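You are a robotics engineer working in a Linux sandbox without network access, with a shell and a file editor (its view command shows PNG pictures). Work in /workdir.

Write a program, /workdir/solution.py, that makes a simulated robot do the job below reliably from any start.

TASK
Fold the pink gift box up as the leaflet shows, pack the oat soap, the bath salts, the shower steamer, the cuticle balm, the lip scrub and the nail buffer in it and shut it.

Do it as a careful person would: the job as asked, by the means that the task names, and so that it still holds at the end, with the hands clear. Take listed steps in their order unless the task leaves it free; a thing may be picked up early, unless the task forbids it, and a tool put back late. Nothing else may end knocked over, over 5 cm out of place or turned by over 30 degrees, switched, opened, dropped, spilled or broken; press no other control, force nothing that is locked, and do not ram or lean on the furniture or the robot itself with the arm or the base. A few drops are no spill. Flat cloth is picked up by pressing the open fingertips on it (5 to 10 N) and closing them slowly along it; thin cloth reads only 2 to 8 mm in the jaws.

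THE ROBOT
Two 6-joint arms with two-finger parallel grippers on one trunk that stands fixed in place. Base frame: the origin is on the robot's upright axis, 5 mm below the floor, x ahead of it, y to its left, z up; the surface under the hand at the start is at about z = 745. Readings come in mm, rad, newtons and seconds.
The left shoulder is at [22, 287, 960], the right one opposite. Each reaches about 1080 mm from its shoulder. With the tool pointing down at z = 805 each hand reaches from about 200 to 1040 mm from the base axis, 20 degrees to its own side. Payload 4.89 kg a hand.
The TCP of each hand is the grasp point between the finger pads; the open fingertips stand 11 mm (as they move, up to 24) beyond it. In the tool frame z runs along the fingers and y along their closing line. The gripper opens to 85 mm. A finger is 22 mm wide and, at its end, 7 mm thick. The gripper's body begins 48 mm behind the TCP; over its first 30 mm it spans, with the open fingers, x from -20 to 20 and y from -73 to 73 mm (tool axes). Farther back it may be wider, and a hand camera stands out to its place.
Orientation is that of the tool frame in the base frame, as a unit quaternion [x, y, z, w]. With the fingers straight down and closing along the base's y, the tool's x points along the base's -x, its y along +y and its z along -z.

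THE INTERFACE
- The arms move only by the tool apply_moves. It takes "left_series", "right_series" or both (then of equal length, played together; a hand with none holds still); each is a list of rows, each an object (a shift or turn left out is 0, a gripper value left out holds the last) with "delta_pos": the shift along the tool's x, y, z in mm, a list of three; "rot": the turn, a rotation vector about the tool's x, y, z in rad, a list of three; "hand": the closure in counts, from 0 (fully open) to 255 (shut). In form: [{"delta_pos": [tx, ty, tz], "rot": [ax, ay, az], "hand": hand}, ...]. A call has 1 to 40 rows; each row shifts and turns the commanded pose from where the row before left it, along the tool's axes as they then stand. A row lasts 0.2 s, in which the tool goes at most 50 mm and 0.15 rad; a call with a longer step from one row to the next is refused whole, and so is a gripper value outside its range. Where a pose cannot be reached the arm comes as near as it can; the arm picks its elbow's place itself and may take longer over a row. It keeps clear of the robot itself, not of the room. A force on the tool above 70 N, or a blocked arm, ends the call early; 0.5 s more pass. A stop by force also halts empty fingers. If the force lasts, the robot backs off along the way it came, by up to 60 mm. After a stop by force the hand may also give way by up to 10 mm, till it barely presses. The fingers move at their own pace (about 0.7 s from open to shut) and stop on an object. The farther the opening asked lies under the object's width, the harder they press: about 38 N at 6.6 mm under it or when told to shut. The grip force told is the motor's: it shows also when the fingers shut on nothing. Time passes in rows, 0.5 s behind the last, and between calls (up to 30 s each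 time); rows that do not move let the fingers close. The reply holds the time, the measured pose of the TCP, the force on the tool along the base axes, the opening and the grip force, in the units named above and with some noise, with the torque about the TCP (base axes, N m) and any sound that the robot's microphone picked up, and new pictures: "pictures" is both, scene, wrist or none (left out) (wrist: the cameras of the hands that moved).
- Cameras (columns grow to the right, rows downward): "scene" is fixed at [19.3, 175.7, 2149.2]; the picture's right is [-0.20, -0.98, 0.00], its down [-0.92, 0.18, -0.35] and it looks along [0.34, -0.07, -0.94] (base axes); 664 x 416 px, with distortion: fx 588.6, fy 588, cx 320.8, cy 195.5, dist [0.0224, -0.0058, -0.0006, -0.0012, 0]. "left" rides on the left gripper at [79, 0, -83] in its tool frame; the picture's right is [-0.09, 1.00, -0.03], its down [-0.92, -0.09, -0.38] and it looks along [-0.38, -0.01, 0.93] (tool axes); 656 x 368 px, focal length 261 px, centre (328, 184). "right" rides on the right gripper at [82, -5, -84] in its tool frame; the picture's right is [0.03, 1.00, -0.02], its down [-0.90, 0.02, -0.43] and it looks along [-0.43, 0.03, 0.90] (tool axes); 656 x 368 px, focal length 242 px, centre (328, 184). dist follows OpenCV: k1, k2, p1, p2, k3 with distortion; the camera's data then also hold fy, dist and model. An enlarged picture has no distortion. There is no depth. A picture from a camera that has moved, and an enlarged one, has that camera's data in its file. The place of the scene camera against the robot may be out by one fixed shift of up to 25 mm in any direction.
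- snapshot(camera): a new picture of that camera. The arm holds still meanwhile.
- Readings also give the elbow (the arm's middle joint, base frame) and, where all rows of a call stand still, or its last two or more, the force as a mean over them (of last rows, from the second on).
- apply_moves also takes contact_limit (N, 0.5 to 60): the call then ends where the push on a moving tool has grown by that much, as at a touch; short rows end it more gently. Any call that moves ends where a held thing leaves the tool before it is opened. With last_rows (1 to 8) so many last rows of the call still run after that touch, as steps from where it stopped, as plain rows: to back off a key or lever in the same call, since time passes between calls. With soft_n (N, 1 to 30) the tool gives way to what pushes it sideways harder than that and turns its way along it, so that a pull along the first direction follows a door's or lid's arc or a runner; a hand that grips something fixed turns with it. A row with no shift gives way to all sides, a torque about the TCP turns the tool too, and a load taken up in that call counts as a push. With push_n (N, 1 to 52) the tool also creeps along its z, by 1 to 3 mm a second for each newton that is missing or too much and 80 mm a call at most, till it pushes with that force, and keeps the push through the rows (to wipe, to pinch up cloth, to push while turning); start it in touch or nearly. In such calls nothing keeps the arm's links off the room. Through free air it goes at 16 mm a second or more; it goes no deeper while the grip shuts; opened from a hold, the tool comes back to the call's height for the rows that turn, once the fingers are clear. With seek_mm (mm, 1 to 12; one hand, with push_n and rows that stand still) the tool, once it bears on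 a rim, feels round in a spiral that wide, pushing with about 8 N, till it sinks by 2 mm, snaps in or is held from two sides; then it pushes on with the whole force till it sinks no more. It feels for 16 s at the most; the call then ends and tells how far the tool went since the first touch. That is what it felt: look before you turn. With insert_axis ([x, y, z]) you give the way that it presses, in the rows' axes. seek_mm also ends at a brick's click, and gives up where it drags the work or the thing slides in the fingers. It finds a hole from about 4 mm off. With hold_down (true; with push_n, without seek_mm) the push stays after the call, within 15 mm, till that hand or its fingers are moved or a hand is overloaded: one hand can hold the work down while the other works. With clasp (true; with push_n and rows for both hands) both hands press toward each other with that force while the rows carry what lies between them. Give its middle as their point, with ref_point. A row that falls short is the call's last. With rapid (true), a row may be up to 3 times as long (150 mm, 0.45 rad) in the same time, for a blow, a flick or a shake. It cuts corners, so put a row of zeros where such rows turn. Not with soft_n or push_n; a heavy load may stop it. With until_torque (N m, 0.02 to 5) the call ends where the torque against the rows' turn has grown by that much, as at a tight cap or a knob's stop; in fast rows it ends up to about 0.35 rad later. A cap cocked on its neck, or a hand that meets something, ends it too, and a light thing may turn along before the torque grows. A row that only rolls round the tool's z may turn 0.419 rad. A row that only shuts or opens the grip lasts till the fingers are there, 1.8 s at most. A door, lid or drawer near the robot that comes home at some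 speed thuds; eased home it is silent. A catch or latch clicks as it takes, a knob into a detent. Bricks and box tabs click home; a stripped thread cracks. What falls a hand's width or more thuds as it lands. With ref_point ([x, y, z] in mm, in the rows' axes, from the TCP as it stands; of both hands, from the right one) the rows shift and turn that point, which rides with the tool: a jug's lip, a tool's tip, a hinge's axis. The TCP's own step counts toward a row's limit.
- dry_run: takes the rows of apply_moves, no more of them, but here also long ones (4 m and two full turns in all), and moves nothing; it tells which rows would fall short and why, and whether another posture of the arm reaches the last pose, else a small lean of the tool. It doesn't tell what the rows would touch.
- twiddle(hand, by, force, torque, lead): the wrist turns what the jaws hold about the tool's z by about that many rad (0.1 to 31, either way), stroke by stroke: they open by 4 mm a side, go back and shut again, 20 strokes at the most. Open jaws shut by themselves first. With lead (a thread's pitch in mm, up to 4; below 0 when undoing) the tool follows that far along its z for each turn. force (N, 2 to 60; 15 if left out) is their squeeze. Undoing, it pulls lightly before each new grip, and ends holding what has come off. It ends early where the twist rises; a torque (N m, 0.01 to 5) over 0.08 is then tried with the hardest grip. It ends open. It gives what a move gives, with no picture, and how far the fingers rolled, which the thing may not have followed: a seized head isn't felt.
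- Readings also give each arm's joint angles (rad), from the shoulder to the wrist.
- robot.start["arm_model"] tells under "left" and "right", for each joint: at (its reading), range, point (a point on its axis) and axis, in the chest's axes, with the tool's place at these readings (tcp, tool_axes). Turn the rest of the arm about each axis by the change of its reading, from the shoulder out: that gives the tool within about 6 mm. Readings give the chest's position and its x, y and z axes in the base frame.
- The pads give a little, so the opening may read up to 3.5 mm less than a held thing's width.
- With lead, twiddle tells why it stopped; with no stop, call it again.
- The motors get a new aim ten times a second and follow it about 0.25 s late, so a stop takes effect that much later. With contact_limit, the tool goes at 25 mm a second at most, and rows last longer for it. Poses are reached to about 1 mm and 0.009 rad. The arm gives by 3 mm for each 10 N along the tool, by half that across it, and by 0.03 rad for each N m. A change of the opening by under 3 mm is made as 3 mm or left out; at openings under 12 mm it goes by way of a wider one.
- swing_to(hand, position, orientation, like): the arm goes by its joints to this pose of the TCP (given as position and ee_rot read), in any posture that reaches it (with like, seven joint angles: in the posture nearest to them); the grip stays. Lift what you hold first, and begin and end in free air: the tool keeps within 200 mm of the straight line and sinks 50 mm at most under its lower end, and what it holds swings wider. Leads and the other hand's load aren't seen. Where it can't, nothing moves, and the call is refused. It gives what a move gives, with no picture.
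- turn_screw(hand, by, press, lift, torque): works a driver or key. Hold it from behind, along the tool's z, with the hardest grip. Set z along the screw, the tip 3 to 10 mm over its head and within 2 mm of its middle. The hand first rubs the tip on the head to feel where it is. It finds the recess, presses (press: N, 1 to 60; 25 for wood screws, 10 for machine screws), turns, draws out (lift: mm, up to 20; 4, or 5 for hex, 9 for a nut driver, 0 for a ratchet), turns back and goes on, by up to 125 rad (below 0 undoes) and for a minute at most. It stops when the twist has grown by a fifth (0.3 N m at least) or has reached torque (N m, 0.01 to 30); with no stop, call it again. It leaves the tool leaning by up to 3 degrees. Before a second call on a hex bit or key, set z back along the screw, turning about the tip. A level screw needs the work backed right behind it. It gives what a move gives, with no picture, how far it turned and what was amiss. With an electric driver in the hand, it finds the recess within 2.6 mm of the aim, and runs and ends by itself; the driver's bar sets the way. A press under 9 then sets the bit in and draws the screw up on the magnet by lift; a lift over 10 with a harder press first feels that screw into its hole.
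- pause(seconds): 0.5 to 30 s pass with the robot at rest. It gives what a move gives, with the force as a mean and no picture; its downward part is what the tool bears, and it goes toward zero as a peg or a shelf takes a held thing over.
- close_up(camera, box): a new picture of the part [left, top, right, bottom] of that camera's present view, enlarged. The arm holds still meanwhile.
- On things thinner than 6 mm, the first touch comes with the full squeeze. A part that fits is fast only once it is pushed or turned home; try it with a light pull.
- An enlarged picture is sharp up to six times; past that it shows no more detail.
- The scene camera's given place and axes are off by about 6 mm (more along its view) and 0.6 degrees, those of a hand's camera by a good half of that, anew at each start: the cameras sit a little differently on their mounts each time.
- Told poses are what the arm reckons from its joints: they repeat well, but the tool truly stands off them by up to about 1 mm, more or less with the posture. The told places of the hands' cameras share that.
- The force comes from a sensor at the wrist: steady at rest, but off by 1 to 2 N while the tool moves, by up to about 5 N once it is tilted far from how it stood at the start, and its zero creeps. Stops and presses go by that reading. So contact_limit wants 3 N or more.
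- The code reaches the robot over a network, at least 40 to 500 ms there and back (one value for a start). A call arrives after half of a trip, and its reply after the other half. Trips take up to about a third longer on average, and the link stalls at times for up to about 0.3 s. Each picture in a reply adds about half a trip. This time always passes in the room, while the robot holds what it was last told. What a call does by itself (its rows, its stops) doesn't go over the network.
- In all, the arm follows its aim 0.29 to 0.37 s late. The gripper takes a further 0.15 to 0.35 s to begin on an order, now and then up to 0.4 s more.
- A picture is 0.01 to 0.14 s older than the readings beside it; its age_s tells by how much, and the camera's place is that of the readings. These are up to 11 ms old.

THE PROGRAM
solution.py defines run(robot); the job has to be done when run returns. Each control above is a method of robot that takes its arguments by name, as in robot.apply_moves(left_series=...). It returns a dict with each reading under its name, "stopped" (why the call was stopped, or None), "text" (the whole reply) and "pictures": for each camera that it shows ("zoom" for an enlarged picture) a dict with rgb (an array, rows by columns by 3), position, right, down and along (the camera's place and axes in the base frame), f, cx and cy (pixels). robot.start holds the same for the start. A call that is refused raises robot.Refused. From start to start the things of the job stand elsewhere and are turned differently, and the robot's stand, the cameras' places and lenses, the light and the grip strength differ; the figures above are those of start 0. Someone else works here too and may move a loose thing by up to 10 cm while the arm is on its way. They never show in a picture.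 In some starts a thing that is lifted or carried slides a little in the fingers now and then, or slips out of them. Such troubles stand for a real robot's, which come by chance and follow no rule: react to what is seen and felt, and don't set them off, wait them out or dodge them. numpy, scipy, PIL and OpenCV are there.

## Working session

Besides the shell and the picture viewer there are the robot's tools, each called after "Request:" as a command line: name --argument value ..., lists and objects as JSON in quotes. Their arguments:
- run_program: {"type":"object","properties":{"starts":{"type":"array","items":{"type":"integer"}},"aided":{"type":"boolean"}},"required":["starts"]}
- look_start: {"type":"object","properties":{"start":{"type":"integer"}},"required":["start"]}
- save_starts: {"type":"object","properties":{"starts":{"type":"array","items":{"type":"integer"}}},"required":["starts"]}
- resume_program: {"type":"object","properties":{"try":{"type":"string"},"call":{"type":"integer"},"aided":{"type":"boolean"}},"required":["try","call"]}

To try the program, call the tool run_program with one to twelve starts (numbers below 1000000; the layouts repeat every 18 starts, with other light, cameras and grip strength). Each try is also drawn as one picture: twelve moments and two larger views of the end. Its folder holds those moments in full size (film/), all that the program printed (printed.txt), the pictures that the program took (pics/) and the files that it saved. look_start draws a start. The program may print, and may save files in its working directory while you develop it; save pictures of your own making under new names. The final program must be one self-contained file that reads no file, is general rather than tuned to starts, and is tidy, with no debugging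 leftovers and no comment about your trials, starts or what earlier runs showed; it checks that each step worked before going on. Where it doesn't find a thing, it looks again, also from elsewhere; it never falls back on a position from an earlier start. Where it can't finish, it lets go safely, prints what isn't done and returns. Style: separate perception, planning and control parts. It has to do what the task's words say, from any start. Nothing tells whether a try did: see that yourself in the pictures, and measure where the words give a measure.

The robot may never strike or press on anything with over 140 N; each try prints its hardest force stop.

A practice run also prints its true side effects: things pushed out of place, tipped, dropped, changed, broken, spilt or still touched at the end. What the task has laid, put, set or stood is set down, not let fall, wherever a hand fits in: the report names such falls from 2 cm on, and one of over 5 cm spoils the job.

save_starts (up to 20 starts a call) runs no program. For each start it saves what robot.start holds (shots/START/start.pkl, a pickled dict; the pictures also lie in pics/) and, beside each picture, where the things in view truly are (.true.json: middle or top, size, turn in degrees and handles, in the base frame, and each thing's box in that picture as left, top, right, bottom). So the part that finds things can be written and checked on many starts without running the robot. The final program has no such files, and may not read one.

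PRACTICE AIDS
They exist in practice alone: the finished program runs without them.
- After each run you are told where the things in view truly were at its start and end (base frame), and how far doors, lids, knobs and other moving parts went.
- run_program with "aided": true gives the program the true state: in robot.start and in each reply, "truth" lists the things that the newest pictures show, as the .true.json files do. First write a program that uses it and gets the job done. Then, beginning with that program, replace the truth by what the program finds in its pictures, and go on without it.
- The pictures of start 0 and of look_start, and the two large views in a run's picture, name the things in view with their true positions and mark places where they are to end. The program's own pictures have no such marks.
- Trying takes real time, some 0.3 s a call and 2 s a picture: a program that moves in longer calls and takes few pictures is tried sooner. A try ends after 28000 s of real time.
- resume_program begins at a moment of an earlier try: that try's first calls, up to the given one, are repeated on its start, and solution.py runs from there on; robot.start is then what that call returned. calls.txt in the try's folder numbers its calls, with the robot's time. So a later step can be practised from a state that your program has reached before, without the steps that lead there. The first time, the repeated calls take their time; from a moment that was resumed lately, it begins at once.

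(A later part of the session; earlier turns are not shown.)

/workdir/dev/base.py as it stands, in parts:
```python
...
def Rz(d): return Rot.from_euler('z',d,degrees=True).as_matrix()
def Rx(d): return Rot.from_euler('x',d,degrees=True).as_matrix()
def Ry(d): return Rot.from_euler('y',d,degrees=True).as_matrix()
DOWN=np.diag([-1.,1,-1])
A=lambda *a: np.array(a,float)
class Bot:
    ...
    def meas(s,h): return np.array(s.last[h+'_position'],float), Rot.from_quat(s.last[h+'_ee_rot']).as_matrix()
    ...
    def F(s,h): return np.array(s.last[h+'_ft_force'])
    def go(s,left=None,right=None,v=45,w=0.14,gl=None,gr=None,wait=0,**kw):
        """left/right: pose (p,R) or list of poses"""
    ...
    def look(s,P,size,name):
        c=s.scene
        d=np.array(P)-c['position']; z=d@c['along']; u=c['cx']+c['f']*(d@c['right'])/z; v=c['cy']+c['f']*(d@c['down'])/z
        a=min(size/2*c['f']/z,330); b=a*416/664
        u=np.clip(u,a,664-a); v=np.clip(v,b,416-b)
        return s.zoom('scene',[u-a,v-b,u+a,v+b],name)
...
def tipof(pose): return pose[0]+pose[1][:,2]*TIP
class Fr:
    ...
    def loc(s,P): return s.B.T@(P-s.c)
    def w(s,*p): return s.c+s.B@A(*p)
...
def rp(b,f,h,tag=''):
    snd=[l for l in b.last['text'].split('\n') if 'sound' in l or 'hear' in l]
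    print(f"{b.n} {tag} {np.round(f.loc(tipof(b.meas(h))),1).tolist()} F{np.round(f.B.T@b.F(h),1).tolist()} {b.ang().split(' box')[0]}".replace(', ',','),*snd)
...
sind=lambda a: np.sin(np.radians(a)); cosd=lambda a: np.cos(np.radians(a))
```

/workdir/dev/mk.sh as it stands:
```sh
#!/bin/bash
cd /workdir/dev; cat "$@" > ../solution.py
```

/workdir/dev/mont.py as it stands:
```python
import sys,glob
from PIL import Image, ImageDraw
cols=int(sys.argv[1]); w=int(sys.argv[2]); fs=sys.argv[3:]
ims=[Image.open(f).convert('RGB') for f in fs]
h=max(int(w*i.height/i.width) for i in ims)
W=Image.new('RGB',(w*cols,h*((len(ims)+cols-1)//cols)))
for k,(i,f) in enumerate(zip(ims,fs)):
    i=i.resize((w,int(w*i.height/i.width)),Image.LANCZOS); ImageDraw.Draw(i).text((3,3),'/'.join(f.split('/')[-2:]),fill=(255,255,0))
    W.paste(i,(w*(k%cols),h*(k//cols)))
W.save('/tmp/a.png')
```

Request:
run_program --starts '[9,16]' --aided true

```text
start 9: the program ran to its end; ended at 51 s after 23 calls; force stops 0; side effects: gift box is still touched; picture: runs/014_start9/film.png
truly, at the start (base frame, mm): pink gift box middle [640.0, 192.0, 736.0], turned 6.0 degrees; oat soap middle [556.0, -88.0, 752.0], turned 32.0 degrees; pink gift box inside top [639.0, 193.0, 737.0], turned 6.0 degrees; bath salts middle [559.0, -170.0, 754.0], turned 64.0 degrees; shower steamer middle [621.0, -116.0, 753.0], turned -39.0 degrees; cuticle balm middle [635.0, -201.0, 751.0], turned 93.0 degrees; lip scrub middle [730.0, -97.0, 753.0], turned -72.0 degrees; nail buffer middle [740.0, -189.0, 752.0], turned 29.0 degrees; gift board middle [639.0, -139.0, 738.0], turned -98.0 degrees; pink gift box left side middle [518.0, 179.0, 736.0], turned to 0.0 degrees (shut 90.0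, open 0.0); pink gift box left back ear middle [507.0, 294.0, 736.0], turned to 0.0 degrees (shut 90.0, open 0.0); pink gift box back wall middle [628.0, 307.0, 736.0], turned to -0.0 degrees (shut 90.0, open 0.0); pink gift box left front ear middle [530.0, 64.0, 736.0], turned to -0.0 degrees (shut 90.0, open 0.0); pink gift box front wall middle [651.0, 77.0, 736.0], turned to -0.0 degrees (shut 90.0, open 0.0); pink gift box left lid wing middle [503.0, 411.0, 736.0], turned to 0.0 degrees (shut 90.0, open 0.0); pink gift box wall top middle [654.0, 48.0, 736.0], turned to -0.0 degrees (shut 90.0, open 0.0)
truly, at the end (base frame, mm): pink gift box middle [643.0, 193.0, 736.0], turned 6.0 degrees; oat soap middle [556.0, -88.0, 752.0], turned 32.0 degrees; pink gift box inside top [642.0, 194.0, 737.0], turned 6.0 degrees; bath salts middle [559.0, -170.0, 754.0], turned 64.0 degrees; shower steamer middle [621.0, -116.0, 753.0], turned -39.0 degrees; cuticle balm middle [635.0, -201.0, 751.0], turned 93.0 degrees; lip scrub middle [730.0, -97.0, 753.0], turned -72.0 degrees; nail buffer middle [740.0, -189.0, 752.0], turned 29.0 degrees; pink gift box back wall middle [631.0, 308.0, 736.0], turned to 0.0 degrees (shut 90.0, open 0.0); pink gift box lid flap middle [610.0, 525.0, 744.0], turned to 19.5 degrees (shut 90.0, open 0.0); pink gift box left side middle [521.0, 181.0, 736.0], turned to 0.1 degrees (shut 90.0, open 0.0); pink gift box left back ear middle [510.0, 295.0, 736.0], turned to 0.0 degrees (shut 90.0, open 0.0); pink gift box right side middle [764.0, 205.0, 737.0], turned to 0.3 degrees (shut 90.0, open 0.0); pink gift box right back ear middle [752.0, 319.0, 737.0], turned to 0.0 degrees (shut 90.0, open 0.0); pink gift box lid middle [620.0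, 419.0, 736.0], turned to -0.0 degrees (shut 90.0, open 0.0); pink gift box front wall middle [654.0, 77.0, 736.0], turned to 0.0 degrees (shut 90.0, open 0.0)
truly, parts that move: pink gift box left side turns from 90 (shut) to 0 (open) degrees: 0 at the start, 0 to 0.1 on the way, 0.1 at the end; pink gift box left back ear turns from 90 (shut) to 0 (open) degrees: 0 at the start, 0 to 0 on the way, 0 at the end; pink gift box back wall turns from 90 (shut) to 0 (open) degrees: -0 at the start, -0 to -0 on the way, 0 at the end; pink gift box left front ear turns from 90 (shut) to 0 (open) degrees: -0 at the start, -0 to -0 on the way, 0 at the end; pink gift box front wall turns from 90 (shut) to 0 (open) degrees: -0 at the start, -0 to 0.1 on the way, 0 at the end; pink gift box left lid wing turns from 90 (shut) to 0 (open) degrees: 0 at the start, 0 to 0 on the way, -0 at the end; pink gift box wall top turns from 90 (shut) to 0 (open) degrees: -0 at the start, -0 to -0 on the way, -0 at the end; pink gift box inner wall turns from 90 (shut) to 0 (open) degrees: -0 at the start, -0 to -0 on the way, -0 at the end
2  L[-0.4,190.0,260.7] F[-0.0,-0.1,0.3] R[0.0,-50.3,8.1] F[-5.7,-2.5,29.2]  box=[640.0,192.0,736.0],6.0,0
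 push [-52.3   0.4   0.1] [-9.7  1.3  4. ]
ls 3 4 side [-0.4 -0.1  0.4]  box=[641.0, 192.0, 736.0],5.0,0
     box=[641.0, 192.0, 736.0],5.0,0
 push [-53.2   0.3   0.1] [-6.7 -0.2  1.2]
rs 25 2 side [-1.  -0.9  1.5]  box=[641.0, 192.0, 736.0],5.0,0
     box=[641.0, 192.0, 736.0],5.0,0
 push [-43.8   0.4   0. ] [-11.2   3.1   4.1]
lw 25 4 side [-0.2 -0.9 -1. ]  box=[642.0, 193.0, 736.0],5.0,0
     box=[642.0, 193.0, 736.0],5.0,0
 push [-45.7  -1.    0.9] [-10.3  -2.2   1.1]
rw 12 3.5 side [-7.6 -3.4  4.2] rlw=48 box=[642.0, 193.0, 736.0],6.0,0
    rlw=20 box=[642.0, 193.0, 736.0],6.0,0
 push [-45.4   0.5  -0.1] [-2.9  1.1  2. ]
tuck 20 0.5 side [-2.5 -0.8  0.4] lf=47 rlw=20 box=[643.0, 193.0, 736.0],6.0,0
    lf=20 rlw=20 box=[643.0, 193.0, 736.0],6.0,0

start 16: the program ran to its end; ended at 53 s after 23 calls; force stops 0; side effects: gift box is still touched; picture: runs/014_start16/film.png
truly, at the start (base frame, mm): pink gift box middle [502.0, 180.0, 748.0], turned 8.0 degrees; oat soap middle [427.0, -70.0, 764.0], turned 178.0 degrees; pink gift box inside top [501.0, 181.0, 749.0], turned 8.0 degrees; bath salts middle [422.0, -151.0, 765.0], turned -98.0 degrees; shower steamer middle [503.0, -94.0, 765.0], turned -151.0 degrees; cuticle balm middle [505.0, -161.0, 763.0], turned 67.0 degrees; lip scrub middle [595.0, -70.0, 765.0], turned 154.0 degrees; nail buffer middle [581.0, -181.0, 764.0], turned 97.0 degrees; pink gift box front wall middle [519.0, 65.0, 748.0], turned to -0.0 degrees (shut 90.0, open 0.0); pink gift box right side middle [622.0, 198.0, 748.0], turned to 0.0 degrees (shut 90.0, open 0.0); pink gift box wall top middle [523.0, 37.0, 748.0], turned to -0.0 degrees (shut 90.0, open 0.0); pink gift box right front ear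 middle [639.0, 82.0, 748.0], turned to -0.0 degrees (shut 90.0, open 0.0); pink gift box inner wall middle [527.0, 10.0, 748.0], turned to -0.0 degrees (shut 90.0, open 0.0); pink gift box back wall middle [485.0, 294.0, 748.0], turned to -0.0 degrees (shut 90.0, open 0.0); pink gift box left side middle [381.0, 162.0, 748.0], turned to -0.0 degrees (shut 90.0, open 0.0); coral towel middle [694.0, -369.0, 769.0], its own corners [[664.0, -253.0, 753.0], [616.0, -357.0, 754.0], [585.0, -474.0, 755.0], [694.0, -275.0, 790.0]], 29% lying open
truly, at the end (base frame, mm): pink gift box middle [505.0, 180.0, 748.0], turned 7.0 degrees; oat soap middle [427.0, -70.0, 764.0], turned 178.0 degrees; pink gift box inside top [505.0, 181.0, 749.0], turned 7.0 degrees; bath salts middle [422.0, -151.0, 765.0], turned -98.0 degrees; shower steamer middle [503.0, -94.0, 765.0], turned -151.0 degrees; cuticle balm middle [505.0, -161.0, 763.0], turned 67.0 degrees; lip scrub middle [595.0, -70.0, 765.0], turned 154.0 degrees; nail buffer middle [581.0, -181.0, 764.0], turned 97.0 degrees; pink gift box back wall middle [490.0, 295.0, 748.0], turned to 0.0 degrees (shut 90.0, open 0.0); pink gift box lid flap middle [462.0, 513.0, 751.0], turned to 8.2 degrees (shut 90.0, open 0.0); pink gift box left back ear middle [372.0, 279.0, 758.0], turned to 0.0 degrees (shut 90.0, open 0.0); pink gift box left side middle [386.0, 165.0, 758.0], turned to 21.6 degrees (shut 90.0, open 0.0); pink gift box right back ear middle [611.0, 309.0, 748.0], turned to 0.0 degrees (shut 90.0, open 0.0); pink gift box right side middle [626.0, 195.0, 748.0], turned to 0.4 degrees (shut 90.0, open 0.0); pink gift box lid middle [476.0, 406.0, 748.0], turned to -0.0 degrees (shut 90.0, open 0.0); pink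 gift box front wall middle [520.0, 65.0, 748.0], turned to 0.0 degrees (shut 90.0, open 0.0)
truly, parts that move: pink gift box front wall turns from 90 (shut) to 0 (open) degrees: -0 at the start, -0 to -0 on the way, 0 at the end; pink gift box right side turns from 90 (shut) to 0 (open) degrees: 0 at the start, 0 to 0.4 on the way, 0.4 at the end; pink gift box wall top turns from 90 (shut) to 0 (open) degrees: -0 at the start, -0 to -0 on the way, -0 at the end; pink gift box right front ear turns from 90 (shut) to 0 (open) degrees: -0 at the start, -0 to -0 on the way, 0 at the end; pink gift box inner wall turns from 90 (shut) to 0 (open) degrees: -0 at the start, -0 to -0 on the way, -0 at the end; pink gift box back wall turns from 90 (shut) to 0 (open) degrees: -0 at the start, -0 to 2.2 on the way, 0 at the end; pink gift box left side turns from 90 (shut) to 0 (open) degrees: -0 at the start, -0 to 50.9 on the way, 21.6 at the end; pink gift box left front ear turns from 90 (shut) to 0 (open) degrees: -0 at the start, -0 to 0.1 on the way, 0.1 at the end
2  L[-0.4,190.1,260.4] F[-0.3,-0.3,-0.6] R[0.6,-49.5,7.6] F[-6.9,-3.0,30.5]  box=[502.0,180.0,748.0],8.0,0
 push [-52.8   1.2  -1.3] [-13.5   3.4   3.3]
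ls 3 4 side [-5.8  0.7  2. ] ls=51 box=[504.0, 180.0, 748.0],8.0,0
    ls=22 box=[504.0, 180.0, 748.0],8.0,0
 push [-51.7  -0.4   0. ] [-3.7 -0.6  1. ]
rs 25 2 side [-0.6  0.2 -0.7] ls=22 box=[504.0, 180.0, 748.0],8.0,0
    ls=22 box=[504.0, 180.0, 748.0],8.0,0
 push [-40.    0.1   0. ] [-2.4  0.   2.6]
lw 25 4 side [-1.   0.  -0.4] bw=1 ls=22 lid=-1 lf=1 llw=-1 box=[505.0, 180.0, 748.0],7.0,0
    bw=1 ls=22 lid=-1 lf=1 llw=-1 box=[505.0, 180.0, 748.0],7.0,0
 push [-42.4  -0.   -0.1] [-1.3  0.   1.5]
rw 12 3.5 side [-0.1 -0.1  0. ] bw=1 ls=22 lid=-1 lf=1 llw=-1 box=[505.0, 180.0, 748.0],7.0,0
    bw=1 ls=22 lid=-1 lf=1 llw=-1 box=[505.0, 180.0, 748.0],7.0,0
 push [-46.    0.1  -0.3] [-3.5 -1.2  2.6]
tuck 20 0.5 side [-0.6 -1.1 -0.2] ls=22 lf=8 llw=-1 box=[505.0, 180.0, 748.0],7.0,0
    ls=22 lf=8 llw=-1 box=[505.0, 180.0, 748.0],7.0,0
```

```bash
cd /workdir
cat >> dev/base.py <<'E'
def tframe(b,z=None):
    L={'left side':(-95.7,0),'right side':(95.7,0),'front wall':(0,-89.7),'back wall':(0,89.7)}
    P=[(0,0)]+[L[k] for k in L if k in b.T]; W=[b.T['box']['centre'][:2]]+[b.T[k]['pivot'][:2] for k in L if k in b.T]
    P=np.array(P)@A(1,0)+1j*(np.array(P)@A(0,1)); W=np.array(W)@A(1,0)+1j*(np.array(W)@A(0,1))
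    q=np.sum((W-W.mean())*np.conj(P-P.mean())); q/=abs(q); c=W.mean()-q*P.mean()
    return Fr((c.real,c.imag,b.T['box']['centre'][2]-1 if z is None else z),np.degrees(np.angle(q)))
E
cat > dev/e2.py <<'E'
def run(robot):
    b=Bot(robot); b.scene=robot.start['pictures']['scene']
    f=tframe(b)
    RH=Rx(35)@Rz(-90)
    b.go(right=[f((0,-50,120),RH),f((0,-50,15),RH)],left=[f((0,50,260),Rz(0))]*2,gr=255,gl=255,pictures='both')
    b.go(right=f((0,-50,-6),RH),v=8)
    def trial(hinge,yaw,r,tilt,depth,z,turn=0,flip=0,side=0):
        f=tframe(b); Q=Rz(yaw); key='right side' if yaw else 'left side'
        R0=Rx(side)@Ry(tilt)@Rz(turn+180*flip); R=Q@R0
        V=np.array([R0@DOWN@A(i*11,j*4.5,0) for i in (-1,1) for j in (-1,1)])
        k=np.argmax(V[:,0]-V[:,2]*.01); d=A(V[k,0],0,V[:,2].min())
        P=lambda x,z: f(A(*hinge,0)+Q@(A(x,0,z)-d),R)
        rr=r-depth; a0=b.T[key]['now']
        b.go(left=[P(-r-4,5),P(-r-4,z),P(-r-4,z),P(-r,z),P(-rr,z)],v=20)
        q=Q.T@(f.loc(tipof(b.meas('left')))-A(*hinge,0))+d; F=Q.T@f.B.T@b.F('left')
        b.go(left=[P(-rr,0),P(-rr,2),P(-rr,4)],v=20)
        q2=Q.T@(f.loc(tipof(b.meas('left')))-A(*hinge,0))+d; F2=Q.T@f.B.T@b.F('left')
        print(f"t{tilt} d{depth} z{z} u{turn} s{side}: a0={a0} x{q[0]:.1f} z{q[2]:.1f} F{F[0]:.1f},{F[2]:.1f} > z{q2[2]:.1f} F{F2[0]:.1f} a={b.T[key]['now']}")
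        return P
    b.go(left=f((-165,45,30),Rz(0)))
    for a in ((0,4,-1),(0,2,-1),(0,1,-1),(0,3,-4),(10,4,-1),(10,2.5,-1),(10,1,-1),(10,3,-4),(-5,2,-1)): trial((-95.7,45),0,52.3,*a)
    b.go(left=[f((-165,45,30),Rz(0)),f((0,100,30),Rz(0)),f((165,45,30),Rz(0))])
    for a in ((0,2,-1,45),(10,2,-1,45),(10,3,-4,45),(20,3,-4,45),(15,2,-1,90),(25,3,-4,90),(35,3,-4,90),(5,1,-1,0),(15,1,-1,0)): trial((95.7,45),180,52.3,*a,flip=1)
E
dev/mk.sh base.py e2.py; python3 -c "import mujoco; print(mujoco.__version__)"
```

```text
3.10.0
```

Request:
run_program --starts '[9]' --aided true

```text
start 9: the program ran to its end; ended at 76 s after 40 calls; force stops 1, the hardest at 72 N; side effects: gift box is still touched; picture: runs/015_start9/film.png
truly, at the start (base frame, mm): pink gift box middle [640.0, 192.0, 736.0], turned 6.0 degrees; oat soap middle [556.0, -88.0, 752.0], turned 32.0 degrees; pink gift box inside top [639.0, 193.0, 737.0], turned 6.0 degrees; bath salts middle [559.0, -170.0, 754.0], turned 64.0 degrees; shower steamer middle [621.0, -116.0, 753.0], turned -39.0 degrees; cuticle balm middle [635.0, -201.0, 751.0], turned 93.0 degrees; lip scrub middle [730.0, -97.0, 753.0], turned -72.0 degrees; nail buffer middle [740.0, -189.0, 752.0], turned 29.0 degrees; gift board middle [639.0, -139.0, 738.0], turned -98.0 degrees; pink gift box left side middle [518.0, 179.0, 736.0], turned to 0.0 degrees (shut 90.0, open 0.0); pink gift box left back ear middle [507.0, 294.0, 736.0], turned to 0.0 degrees (shut 90.0, open 0.0); pink gift box back wall middle [628.0, 307.0, 736.0], turned to -0.0 degrees (shut 90.0, open 0.0); pink gift box left front ear middle [530.0, 64.0, 736.0], turned to -0.0 degrees (shut 90.0, open 0.0); pink gift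 box front wall middle [651.0, 77.0, 736.0], turned to -0.0 degrees (shut 90.0, open 0.0); pink gift box left lid wing middle [503.0, 411.0, 736.0], turned to 0.0 degrees (shut 90.0, open 0.0); pink gift box wall top middle [654.0, 48.0, 736.0], turned to -0.0 degrees (shut 90.0, open 0.0)
truly, at the end (base frame, mm): pink gift box middle [630.0, 188.0, 736.0], turned 8.0 degrees; oat soap middle [556.0, -88.0, 752.0], turned 32.0 degrees; pink gift box inside top [630.0, 189.0, 737.0], turned 8.0 degrees; bath salts middle [559.0, -170.0, 754.0], turned 64.0 degrees; shower steamer middle [621.0, -116.0, 753.0], turned -39.0 degrees; cuticle balm middle [635.0, -201.0, 751.0], turned 93.0 degrees; lip scrub middle [730.0, -97.0, 753.0], turned -72.0 degrees; nail buffer middle [740.0, -189.0, 752.0], turned 29.0 degrees; pink gift box right side middle [751.0, 205.0, 736.0], turned to 0.0 degrees (shut 90.0, open 0.0); pink gift box front wall middle [646.0, 73.0, 736.0], turned to 0.0 degrees (shut 90.0, open 0.0); pink gift box right back ear middle [735.0, 318.0, 737.0], turned to 0.3 degrees (shut 90.0, open 0.0); pink gift box wall top middle [650.0, 45.0, 736.0], turned to 0.0 degrees (shut 90.0, open 0.0); pink gift box inner wall middle [653.0, 18.0, 736.0], turned to 0.0 degrees (shut 90.0, open 0.0); pink gift box right front ear middle [767.0, 89.0, 736.0], turned to 0.0 degrees (shut 90.0, open 0.0); pink gift box left front ear middle [525.0, 56.0, 737.0], turned to 0.0 degrees (shut 90.0, open 0.0); pink gift box left side middle [509.0, 172.0, 737.0], turned to 1.1 degrees (shut 90.0, open 0.0)
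truly, parts that move: pink gift box left side turns from 90 (shut) to 0 (open) degrees: 0 at the start, 0 to 4.5 on the way, 1.1 at the end; pink gift box left back ear turns from 90 (shut) to 0 (open) degrees: 0 at the start, 0 to 0 on the way, 0 at the end; pink gift box back wall turns from 90 (shut) to 0 (open) degrees: -0 at the start, -0 to -0 on the way, 0 at the end; pink gift box left front ear turns from 90 (shut) to 0 (open) degrees: -0 at the start, -0 to -0 on the way, 0 at the end; pink gift box front wall turns from 90 (shut) to 0 (open) degrees: -0 at the start, -0 to -0 on the way, 0 at the end; pink gift box left lid wing turns from 90 (shut) to 0 (open) degrees: 0 at the start, 0 to 0 on the way, 0 at the end; pink gift box wall top turns from 90 (shut) to 0 (open) degrees: -0 at the start, -0 to -0 on the way, 0 at the end; pink gift box inner wall turns from 90 (shut) to 0 (open) degrees: -0 at the start, -0 to -0 on the way, 0 at the end
t0 d4 z-1 u0 s0: a0=0.0 x-51.7 z0.3 F-10.7,4.9 > z2.3 F-8.0 a=2.4
t0 d2 z-1 u0 s0: a0=2.4 x-52.2 z0.2 F-7.6,6.6 > z3.6 F-5.2 a=4.5
t0 d1 z-1 u0 s0: a0=4.5 x-52.6 z0.1 F-4.1,3.5 > z3.5 F-3.0 a=4.5
STOP 10 stopped in row 5 (left hand): the force on the tool passed its limit at 72 N (the readings are from after the stop); the commanded pose is now the measured one
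t0 d3 z-4 u0 s0: a0=4.5 x-53.2 z0.2 F0.6,3.7 > z2.9 F-2.4 a=3.3
t10 d4 z-1 u0 s0: a0=3.3 x-51.1 z0.3 F-8.1,7.7 > z2.7 F-2.3 a=3.5
t10 d2.5 z-1 u0 s0: a0=3.5 x-51.1 z0.2 F-4.9,7.7 > z2.9 F-2.7 a=3.6
t10 d1 z-1 u0 s0: a0=3.6 x-52.0 z-0.1 F-5.1,6.2 > z3.3 F-0.4 a=0.9
t10 d3 z-4 u0 s0: a0=0.9 x-51.7 z0.2 F-10.7,17.9 > z3.4 F0.2 a=1.1
t-5 d2 z-1 u0 s0: a0=1.1 x-51.9 z0.1 F-2.1,6.5 > z3.4 F0.6 a=1.1
t0 d2 z-1 u45 s0: a0=0.0 x-51.5 z1.7 F-4.5,6.8 > z3.0 F-0.7 a=-0.0
t10 d2 z-1 u45 s0: a0=-0.0 x-51.8 z-0.1 F-5.1,4.2 > z2.6 F-0.4 a=-0.0
t10 d3 z-4 u45 s0: a0=-0.0 x-52.2 z0.0 F-7.9,8.7 > z3.4 F-0.3 a=0.2
t20 d3 z-4 u45 s0: a0=0.2 x-51.3 z-0.1 F-8.5,8.5 > z2.9 F-0.6 a=0.0
t15 d2 z-1 u90 s0: a0=0.0 x-51.5 z-0.3 F-4.5,4.1 > z2.7 F-2.6 a=2.7
t25 d3 z-4 u90 s0: a0=2.7 x-51.7 z-0.0 F-7.5,9.4 > z2.7 F-3.5 a=3.8
t35 d3 z-4 u90 s0: a0=3.8 x-51.0 z0.6 F-9.6,12.1 > z2.5 F-3.8 a=2.1
t5 d1 z-1 u0 s0: a0=2.1 x-51.9 z0.1 F-3.0,3.9 > z2.7 F-0.1 a=0.0
t15 d1 z-1 u0 s0: a0=0.0 x-51.1 z-0.1 F-3.1,4.7 > z2.5 F-0.3 a=0.0
```

```bash
cd /workdir
cat > dev/e2.py <<'E'
def run(robot):
    b=Bot(robot); b.scene=robot.start['pictures']['scene']
    f=tframe(b)
    RH=Rx(35)@Rz(-90)
    b.go(right=[f((0,-50,120),RH),f((0,-50,12),RH)],left=[f((0,50,260),Rz(0))]*2,gr=255,gl=255,pictures='both')
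    b.go(right=f((0,-50,-6),RH),v=3)
    def trial(hinge,yaw,r,tilt,depth,z,turn=0,n=2,flip=0,side=0):
        f=tframe(b); Q=Rz(yaw); key='right side' if yaw else 'left side'
        R0=Rx(side)@Ry(tilt)@Rz(turn+180*flip); R=Q@R0
        V=np.array([R0@DOWN@A(i*11,j*4.5,0) for i in (-1,1) for j in (-1,1)])
        k=np.argmax(V[:,0]-V[:,2]*.01); d=A(V[k,0],0,V[:,2].min())
        P=lambda x,z: f(A(*hinge,0)+Q@(A(x,0,z)-d),R)
        rr=r-depth
        b.go(left=[P(-r-4,5),P(-r-4,2),P(-r-4,0.5),P(-r-4,z),P(-r,z),P(-rr,z)],v=20); a0=b.T[key]['now']
        q=Q.T@(f.loc(tipof(b.meas('left')))-A(*hinge,0))+d; F=Q.T@f.B.T@b.F('left')
        b.go(left=[P(-rr,k) for k in np.linspace(z,3,n+1)[1:]],v=20)
        q2=Q.T@(f.loc(tipof(b.meas('left')))-A(*hinge,0))+d; F2=Q.T@f.B.T@b.F('left')
        print(f"t{tilt} d{depth} z{z} u{turn} n{n}: a0={a0} x{q[0]:.1f} z{q[2]:.1f} F{F[0]:.1f},{F[2]:.1f} > z{q2[2]:.1f} F{F2[0]:.1f} a={b.T[key]['now']}")
        return P
    b.go(left=f((-165,45,30),Rz(0)))
    for a in ((0,4,-1,0,1),(0,2,-1,0,1),(10,2,-1,0,1),(10,4,-1,0,1),(0,2,-1,0,4),(0,4,-1,0,4),(10,2,-1,0,4),(10,4,-1,0,4),(8,2,-1,-90,3),(15,2,-1,-90,3),(25,2,-1,-90,3),(15,4,-1,-90,3)): trial((-95.7,45),0,52.3,*a)
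    b.go(left=[f((-165,45,30),Rz(-90)),f((0,100,30),Rz(-90)),f((165,45,30),Rz(-90))])
    for a in ((8,2,-1,90,3),(8,4,-1,90,3),(15,2,-1,90,1),(15,4,-1,90,1),(35,2,-1,90,3),(25,2,-1,90,3),(25,4,-1,90,3),(15,2,-1,90,3),(0,2,-1,0,4),(0,4,-1,0,4),(10,2,-1,0,4),(10,4,-1,0,4)): trial((95.7,45),180,52.3,*a,flip=1)
E
dev/mk.sh base.py e2.py
```

```text
(no output)
```

Request:
run_program --starts '[9]' --aided true

```text
start 9: the program ran to its end; ended at 105 s after 52 calls; force stops 0; side effects: gift box is still touched; gift box right side is still touched; picture: runs/016_start9/film.png
truly, at the start (base frame, mm): pink gift box middle [640.0, 192.0, 736.0], turned 6.0 degrees; oat soap middle [556.0, -88.0, 752.0], turned 32.0 degrees; pink gift box inside top [639.0, 193.0, 737.0], turned 6.0 degrees; bath salts middle [559.0, -170.0, 754.0], turned 64.0 degrees; shower steamer middle [621.0, -116.0, 753.0], turned -39.0 degrees; cuticle balm middle [635.0, -201.0, 751.0], turned 93.0 degrees; lip scrub middle [730.0, -97.0, 753.0], turned -72.0 degrees; nail buffer middle [740.0, -189.0, 752.0], turned 29.0 degrees; gift board middle [639.0, -139.0, 738.0], turned -98.0 degrees; pink gift box left side middle [518.0, 179.0, 736.0], turned to 0.0 degrees (shut 90.0, open 0.0); pink gift box left back ear middle [507.0, 294.0, 736.0], turned to 0.0 degrees (shut 90.0, open 0.0); pink gift box back wall middle [628.0, 307.0, 736.0], turned to -0.0 degrees (shut 90.0, open 0.0); pink gift box left front ear middle [530.0, 64.0, 736.0], turned to -0.0 degrees (shut 90.0, open 0.0); pink gift box front wall middle [651.0, 77.0, 736.0], turned to -0.0 degrees (shut 90.0, open 0.0); pink gift box left lid wing middle [503.0, 411.0, 736.0], turned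 to 0.0 degrees (shut 90.0, open 0.0); pink gift box wall top middle [654.0, 48.0, 736.0], turned to -0.0 degrees (shut 90.0, open 0.0)
truly, at the end (base frame, mm): pink gift box middle [638.0, 192.0, 736.0], turned 8.0 degrees; oat soap middle [556.0, -88.0, 752.0], turned 32.0 degrees; pink gift box inside top [638.0, 193.0, 737.0], turned 8.0 degrees; bath salts middle [559.0, -170.0, 754.0], turned 64.0 degrees; shower steamer middle [621.0, -116.0, 753.0], turned -39.0 degrees; cuticle balm middle [635.0, -201.0, 751.0], turned 93.0 degrees; lip scrub middle [730.0, -97.0, 753.0], turned -72.0 degrees; nail buffer middle [740.0, -189.0, 752.0], turned 29.0 degrees; pink gift box front wall middle [654.0, 77.0, 736.0], turned to 0.0 degrees (shut 90.0, open 0.0); pink gift box right side middle [759.0, 209.0, 738.0], turned to 4.5 degrees (shut 90.0, open 0.0); pink gift box right back ear middle [743.0, 323.0, 738.0], turned to 0.0 degrees (shut 90.0, open 0.0); pink gift box wall top middle [658.0, 49.0, 736.0], turned to -0.0 degrees (shut 90.0, open 0.0); pink gift box inner wall middle [661.0, 22.0, 736.0], turned to -0.0 degrees (shut 90.0, open 0.0); pink gift box right front ear middle [774.0, 93.0, 738.0], turned to 0.1 degrees (shut 90.0, open 0.0); pink gift box left front ear middle [533.0, 60.0, 736.0], turned to 0.0 degrees (shut 90.0, open 0.0); pink gift box left side middle [517.0, 175.0, 736.0], turned to 0.0 degrees (shut 90.0, open 0.0)
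truly, parts that move: pink gift box left side turns from 90 (shut) to 0 (open) degrees: 0 at the start, 0 to 3.8 on the way, 0 at the end; pink gift box left back ear turns from 90 (shut) to 0 (open) degrees: 0 at the start, 0 to 0 on the way, 0 at the end; pink gift box back wall turns from 90 (shut) to 0 (open) degrees: -0 at the start, -0 to -0 on the way, 0 at the end; pink gift box left front ear turns from 90 (shut) to 0 (open) degrees: -0 at the start, -0 to -0 on the way, 0 at the end; pink gift box front wall turns from 90 (shut) to 0 (open) degrees: -0 at the start, -0 to -0 on the way, 0 at the end; pink gift box left lid wing turns from 90 (shut) to 0 (open) degrees: 0 at the start, 0 to 0 on the way, 0 at the end; pink gift box wall top turns from 90 (shut) to 0 (open) degrees: -0 at the start, -0 to -0 on the way, -0 at the end; pink gift box inner wall turns from 90 (shut) to 0 (open) degrees: -0 at the start, -0 to -0 on the way, -0 at the end
t0 d4 z-1 u0 n1: a0=0.0 x-51.0 z0.2 F-9.1,3.6 > z2.2 F-7.9 a=2.2
t0 d2 z-1 u0 n1: a0=0.9 x-52.0 z0.1 F-5.3,5.9 > z2.6 F-3.3 a=3.8
t10 d2 z-1 u0 n1: a0=1.1 x-52.4 z0.2 F-5.6,2.7 > z1.9 F-4.5 a=3.0
t10 d4 z-1 u0 n1: a0=0.7 x-51.9 z0.2 F-10.5,6.7 > z1.7 F-8.2 a=2.2
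t0 d2 z-1 u0 n4: a0=0.6 x-51.3 z0.4 F-3.5,6.2 > z1.9 F-2.9 a=2.7
t0 d4 z-1 u0 n4: a0=0.7 x-51.1 z0.1 F-8.0,6.9 > z1.5 F-5.9 a=2.2
t10 d2 z-1 u0 n4: a0=1.1 x-51.6 z0.1 F-5.0,5.3 > z2.2 F-3.1 a=3.3
t10 d4 z-1 u0 n4: a0=0.8 x-51.6 z0.1 F-8.7,7.4 > z1.6 F-5.6 a=2.4
t8 d2 z-1 u-90 n3: a0=-0.0 x-51.5 z0.9 F-4.9,7.8 > z2.0 F-0.2 a=0.0
t15 d2 z-1 u-90 n3: a0=-0.0 x-52.0 z0.6 F-5.3,6.8 > z2.1 F-1.0 a=-0.0
t25 d2 z-1 u-90 n3: a0=-0.0 x-52.1 z0.9 F-5.4,7.8 > z2.2 F-0.4 a=-0.0
t15 d4 z-1 u-90 n3: a0=-0.0 x-50.0 z0.9 F-5.8,8.2 > z2.2 F-0.4 a=-0.0
t8 d2 z-1 u90 n3: a0=0.0 x-53.0 z-0.2 F-11.5,1.8 > z2.7 F-11.5 a=3.3
t8 d4 z-1 u90 n3: a0=-0.0 x-51.2 z-0.1 F-12.3,1.9 > z3.7 F-11.4 a=3.9
t15 d2 z-1 u90 n1: a0=1.0 x-53.0 z0.0 F-10.6,2.5 > z3.0 F-10.9 a=4.5
t15 d4 z-1 u90 n1: a0=0.7 x-51.6 z-0.1 F-13.1,1.1 > z3.2 F-14.2 a=4.4
t35 d2 z-1 u90 n3: a0=-0.0 x-52.3 z0.7 F-7.8,7.4 > z2.3 F-1.3 a=-0.0
t25 d2 z-1 u90 n3: a0=-0.0 x-52.8 z-0.1 F-12.5,2.1 > z2.4 F-11.5 a=2.8
t25 d4 z-1 u90 n3: a0=0.8 x-51.7 z-0.2 F-14.2,1.8 > z3.1 F-12.7 a=4.5
t15 d2 z-1 u90 n3: a0=0.9 x-52.5 z0.1 F-9.3,2.5 > z2.5 F-8.6 a=3.7
t0 d2 z-1 u0 n4: a0=1.2 x-50.3 z0.1 F-0.3,2.2 > z2.0 F-1.6 a=3.3
t0 d4 z-1 u0 n4: a0=0.9 x-50.6 z0.1 F-10.0,1.6 > z2.4 F-10.2 a=3.4
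t10 d2 z-1 u0 n4: a0=0.9 x-50.7 z-0.0 F-5.9,4.6 > z2.6 F-6.3 a=3.7
t10 d4 z-1 u0 n4: a0=0.8 x-51.0 z-0.1 F-9.2,4.7 > z3.5 F-9.9 a=4.5
```

```bash
cd /workdir
cat > dev/prim.py <<'E'
def hold(b,f,h,xy,R,zc):
    b.go(**{h:[f((*xy,90),R),f((*xy,zc+4),R)]})
    b.go(**{h:[f((*xy,zc-1),R),f((*xy,zc-5),R),f((*xy,zc-9),R),f((*xy,zc-13),R)]},v=2.6)
RH=Rx(35)@Rz(-90); LH=Rx(-30)
def lift(b,h,hinge,yaw,r,flip,key,tilt=5):
    f=tframe(b); Q=Rz(yaw); off=(11 if flip else -11,0,24)
    P=lambda x,z,t=tilt: f(A(*hinge,0)+Q@A(x,0,z),Q@Ry(t)@Rz(180*flip),off)
    go=lambda path,**k: b.go(**{h:path},**k)
    Fx=lambda: -(Q.T@f.B.T@b.F(h))[0]
    go([P(-r-5,70),P(-r-5,5)]); rr=r-3.5; z=-1
    for k in range(4):
        go([P(-r-4,5),P(-r-4,2.5),P(-r-4,.7),P(-r-4,z),P(-r,z),P(-rr,z),P(-rr,z),P(-rr,1.5),P(-rr,4),P(-rr*cosd(9),8),P(-rr*cosd(15),13)])
        print(b.n,key,'pick',round(Fx(),1),b.T[key]['now'])
        if Fx()>2: break
    for k in range(3):
        go([P(-r-3,10),P(-r-3,3),P(-r-3,1),P(-r-3,0),P(-rr,0),P(-rr,3)]+[P(-rr*cosd(a),rr*sind(a)) for a in (10,20,30,40,50)])
        print(b.n,key,'arc',round(Fx(),1),b.T[key]['now'])
        if Fx()>2: break
    return P,go,f
def over(b,h,hinge,yaw,r,flip,key,amax,wait=3):
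    P,go,f=lift(b,h,hinge,yaw,r,flip,key); d=r-11
    go([P(-d*cosd(a)-.8*sind(a),.8+d*sind(a)-.8*cosd(a)) for a in np.linspace(70,amax,6)],wait=wait); rp(b,f,h,'over')
    go([P(d*.5,d),P(-10,r+12)]); rp(b,f,h,'off')
def ear(b,h,sx,sy,R,amax,z=22,wait=2):
    f=tframe(b); H=A(sx*99,sy*87,z); Rt=R@DOWN
    def P(a,d=40):
        e=A(-sx*sind(a),sy*cosd(a),0); n=A(sx*cosd(a),sy*sind(a),0); t=np.abs(Rt.T@n)
        return f(H+d*e+n*(.8+max(11*t[0]+7*t[1],7*t[0]+14*t[1])),R)
    up=lambda p:(p[0]+A(0,0,50),p[1])
    b.go(**{h:[up(P(-22)),P(-22)]})
    b.go(**{h:[P(a) for a in np.linspace(0,amax,8)]},wait=wait); rp(b,f,h,'ear')
    b.go(**{h:[P(a) for a in (amax-30,90,60,45)]+[up(P(45))]}); rp(b,f,h,'off')
E
cat > dev/e2.py <<'E'
def run(robot):
    b=Bot(robot); b.scene=robot.start['pictures']['scene']
    f=tframe(b)
    b.go(right=f((0,-50,120),RH),left=f((0,120,260),Rz(0)),gr=255,gl=255,pictures='both')
    hold(b,f,'right',(0,-50),RH,8)
    over(b,'left',(-95.7,45),0,52.3,0,'left side',155)
    over(b,'left',(95.7,45),180,52.3,1,'right side',155)
    b.go(right=f((0,-70,90),RH))
    hold(b,f,'left',(0,60),LH,4)
    R=Rx(10)@Rz(-90)
    ear(b,'right',-1,-1,R,150); ear(b,'right',1,-1,R,150)
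    b.look(f.w(0,0,30),450,'a')
    P,go,f=lift(b,'right',(0,-144),90,52.3,1,'inner wall')
    go([P(-22,52,0),P(-5,64,-7),P(15,72,-15),P(35,62,-20),P(45,46,-20),P(53,42,-20)],wait=3); rp(b,f,'right','front')
    b.look(f.w(0,0,30),450,'b')
    go([P(30,40,-20),P(-10,50,-20)]); rp(b,f,'right','off')
    b.look(f.w(0,0,30),450,'c')
E
dev/mk.sh base.py prim.py e2.py
```

```text
(no output)
```

Request:
run_program --starts '[9]' --aided true

```text
start 9: the program ran to its end; ended at 89 s after 37 calls; force stops 0; side effects: gift box is still touched; gift box inner is still touched; picture: runs/017_start9/film.png
truly, at the start (base frame, mm): pink gift box middle [640.0, 192.0, 736.0], turned 6.0 degrees; oat soap middle [556.0, -88.0, 752.0], turned 32.0 degrees; pink gift box inside top [639.0, 193.0, 737.0], turned 6.0 degrees; bath salts middle [559.0, -170.0, 754.0], turned 64.0 degrees; shower steamer middle [621.0, -116.0, 753.0], turned -39.0 degrees; cuticle balm middle [635.0, -201.0, 751.0], turned 93.0 degrees; lip scrub middle [730.0, -97.0, 753.0], turned -72.0 degrees; nail buffer middle [740.0, -189.0, 752.0], turned 29.0 degrees; gift board middle [639.0, -139.0, 738.0], turned -98.0 degrees; pink gift box left side middle [518.0, 179.0, 736.0], turned to 0.0 degrees (shut 90.0, open 0.0); pink gift box left back ear middle [507.0, 294.0, 736.0], turned to 0.0 degrees (shut 90.0, open 0.0); pink gift box back wall middle [628.0, 307.0, 736.0], turned to -0.0 degrees (shut 90.0, open 0.0); pink gift box left front ear middle [530.0, 64.0, 736.0], turned to -0.0 degrees (shut 90.0, open 0.0); pink gift box front wall middle [651.0, 77.0, 736.0], turned to -0.0 degrees (shut 90.0, open 0.0); pink gift box left lid wing middle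 [503.0, 411.0, 736.0], turned to 0.0 degrees (shut 90.0, open 0.0); pink gift box wall top middle [654.0, 48.0, 736.0], turned to -0.0 degrees (shut 90.0, open 0.0)
truly, at the end (base frame, mm): pink gift box middle [642.0, 192.0, 736.0], turned 5.0 degrees; oat soap middle [556.0, -88.0, 752.0], turned 32.0 degrees; pink gift box inside top [642.0, 193.0, 737.0], turned 5.0 degrees; bath salts middle [559.0, -170.0, 754.0], turned 64.0 degrees; shower steamer middle [621.0, -116.0, 753.0], turned -39.0 degrees; cuticle balm middle [635.0, -201.0, 751.0], turned 93.0 degrees; lip scrub middle [730.0, -97.0, 753.0], turned -72.0 degrees; nail buffer middle [740.0, -189.0, 752.0], turned 29.0 degrees; pink gift box inner wall middle [656.0, 42.0, 767.0], turned to 71.9 degrees (shut 90.0, open 0.0); pink gift box back wall middle [631.0, 307.0, 736.0], turned to 0.0 degrees (shut 90.0, open 0.0); pink gift box wall top middle [656.0, 49.0, 741.0], turned to 3.7 degrees (shut 90.0, open 0.0); pink gift box front wall middle [653.0, 77.0, 739.0], turned to 4.8 degrees (shut 90.0, open 0.0); pink gift box right front ear middle [726.0, 104.0, 768.0], turned to 73.1 degrees (shut 90.0, open 0.0); pink gift box right back ear middle [737.0, 316.0, 760.0], turned to -8.5 degrees (shut 90.0, open 0.0); pink gift box right side middle [744.0, 202.0, 762.0], turned to 75.6 degrees (shut 90.0, open 0.0); pink gift box left back ear middle [510.0, 295.0, 737.0], turned to 0.0 degrees (shut 90.0, open 0.0)
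truly, parts that move: pink gift box left side turns from 90 (shut) to 0 (open) degrees: 0 at the start, 0 to 1.1 on the way, 1.1 at the end; pink gift box left back ear turns from 90 (shut) to 0 (open) degrees: 0 at the start, 0 to 0 on the way, 0 at the end; pink gift box back wall turns from 90 (shut) to 0 (open) degrees: -0 at the start, -0 to -0 on the way, 0 at the end; pink gift box left front ear turns from 90 (shut) to 0 (open) degrees: -0 at the start, -0 to -0 on the way, 0 at the end; pink gift box front wall turns from 90 (shut) to 0 (open) degrees: -0 at the start, -0 to 11.3 on the way, 4.8 at the end; pink gift box left lid wing turns from 90 (shut) to 0 (open) degrees: 0 at the start, 0 to 0 on the way, 0 at the end; pink gift box wall top turns from 90 (shut) to 0 (open) degrees: -0 at the start, -0 to 15.4 on the way, 3.7 at the end; pink gift box inner wall turns from 90 (shut) to 0 (open) degrees: -0 at the start, -0 to 126.3 on the way, 71.9 at the end
5 left side pick 0.6 0.1
6 left side pick 0.3 0.0
7 left side pick 0.1 0.0
8 left side pick 0.6 0.0
9 left side arc 0.1 0.7
10 left side arc 0.6 0.1
11 left side arc -0.1 1.1
12 over [-70.2,44.6,20.2] F[-0.7,-0.1,-0.1] ls=1
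13 off [-117.6,45.3,65.9] F[0.1,0.5,-0.2] ls=1
15 right side pick 7.7 15.1
16 right side arc 0.3 0.0
17 right side arc 0.6 5.0
18 right side arc 3.3 52.8
19 over [71.5,45.0,23.7] F[5.8,-0.6,8.0] ls=1 rfe=-24 rs=149 rbe=-24
20 off [115.8,44.9,65.7] F[-0.3,0.1,0.2] ls=1 rfe=-8 rs=77 rbe=-8
25 ear [-65.3,-60.1,22.9] F[0.6,0.2,1.3] ls=1 rfe=-8 rs=77 rbe=-8
26 off [-81.4,-126.8,72.7] F[0.9,0.2,0.4] ls=1 rfe=-8 rs=77 rbe=-8
28 ear [64.6,-60.9,22.5] F[0.4,1.1,1.0] ls=1 rfe=141 rs=76 rbe=-8
29 off [81.7,-126.5,72.6] F[0.6,0.8,0.7] ls=1 rfe=73 rs=74 rbe=-8
32 inner wall pick 10.4 6.7
33 inner wall arc 6.6 37.2
34 front [-0.2,-101.5,38.6] F[0.5,-1.0,2.0] ls=1 fw=11 wt=13 iw=126 rfe=80 rs=76 rbe=-8
36 off [-0.1,-164.1,46.7] F[0.9,0.5,1.0] ls=1 fw=5 wt=4 iw=72 rfe=73 rs=76 rbe=-8
```

```bash
cd /workdir; R=$(ls -d runs/* | tail -1); python3 dev/mont.py 3 600 $R/a.png $R/b.png $R/c.png
```

```text
(no output)
```

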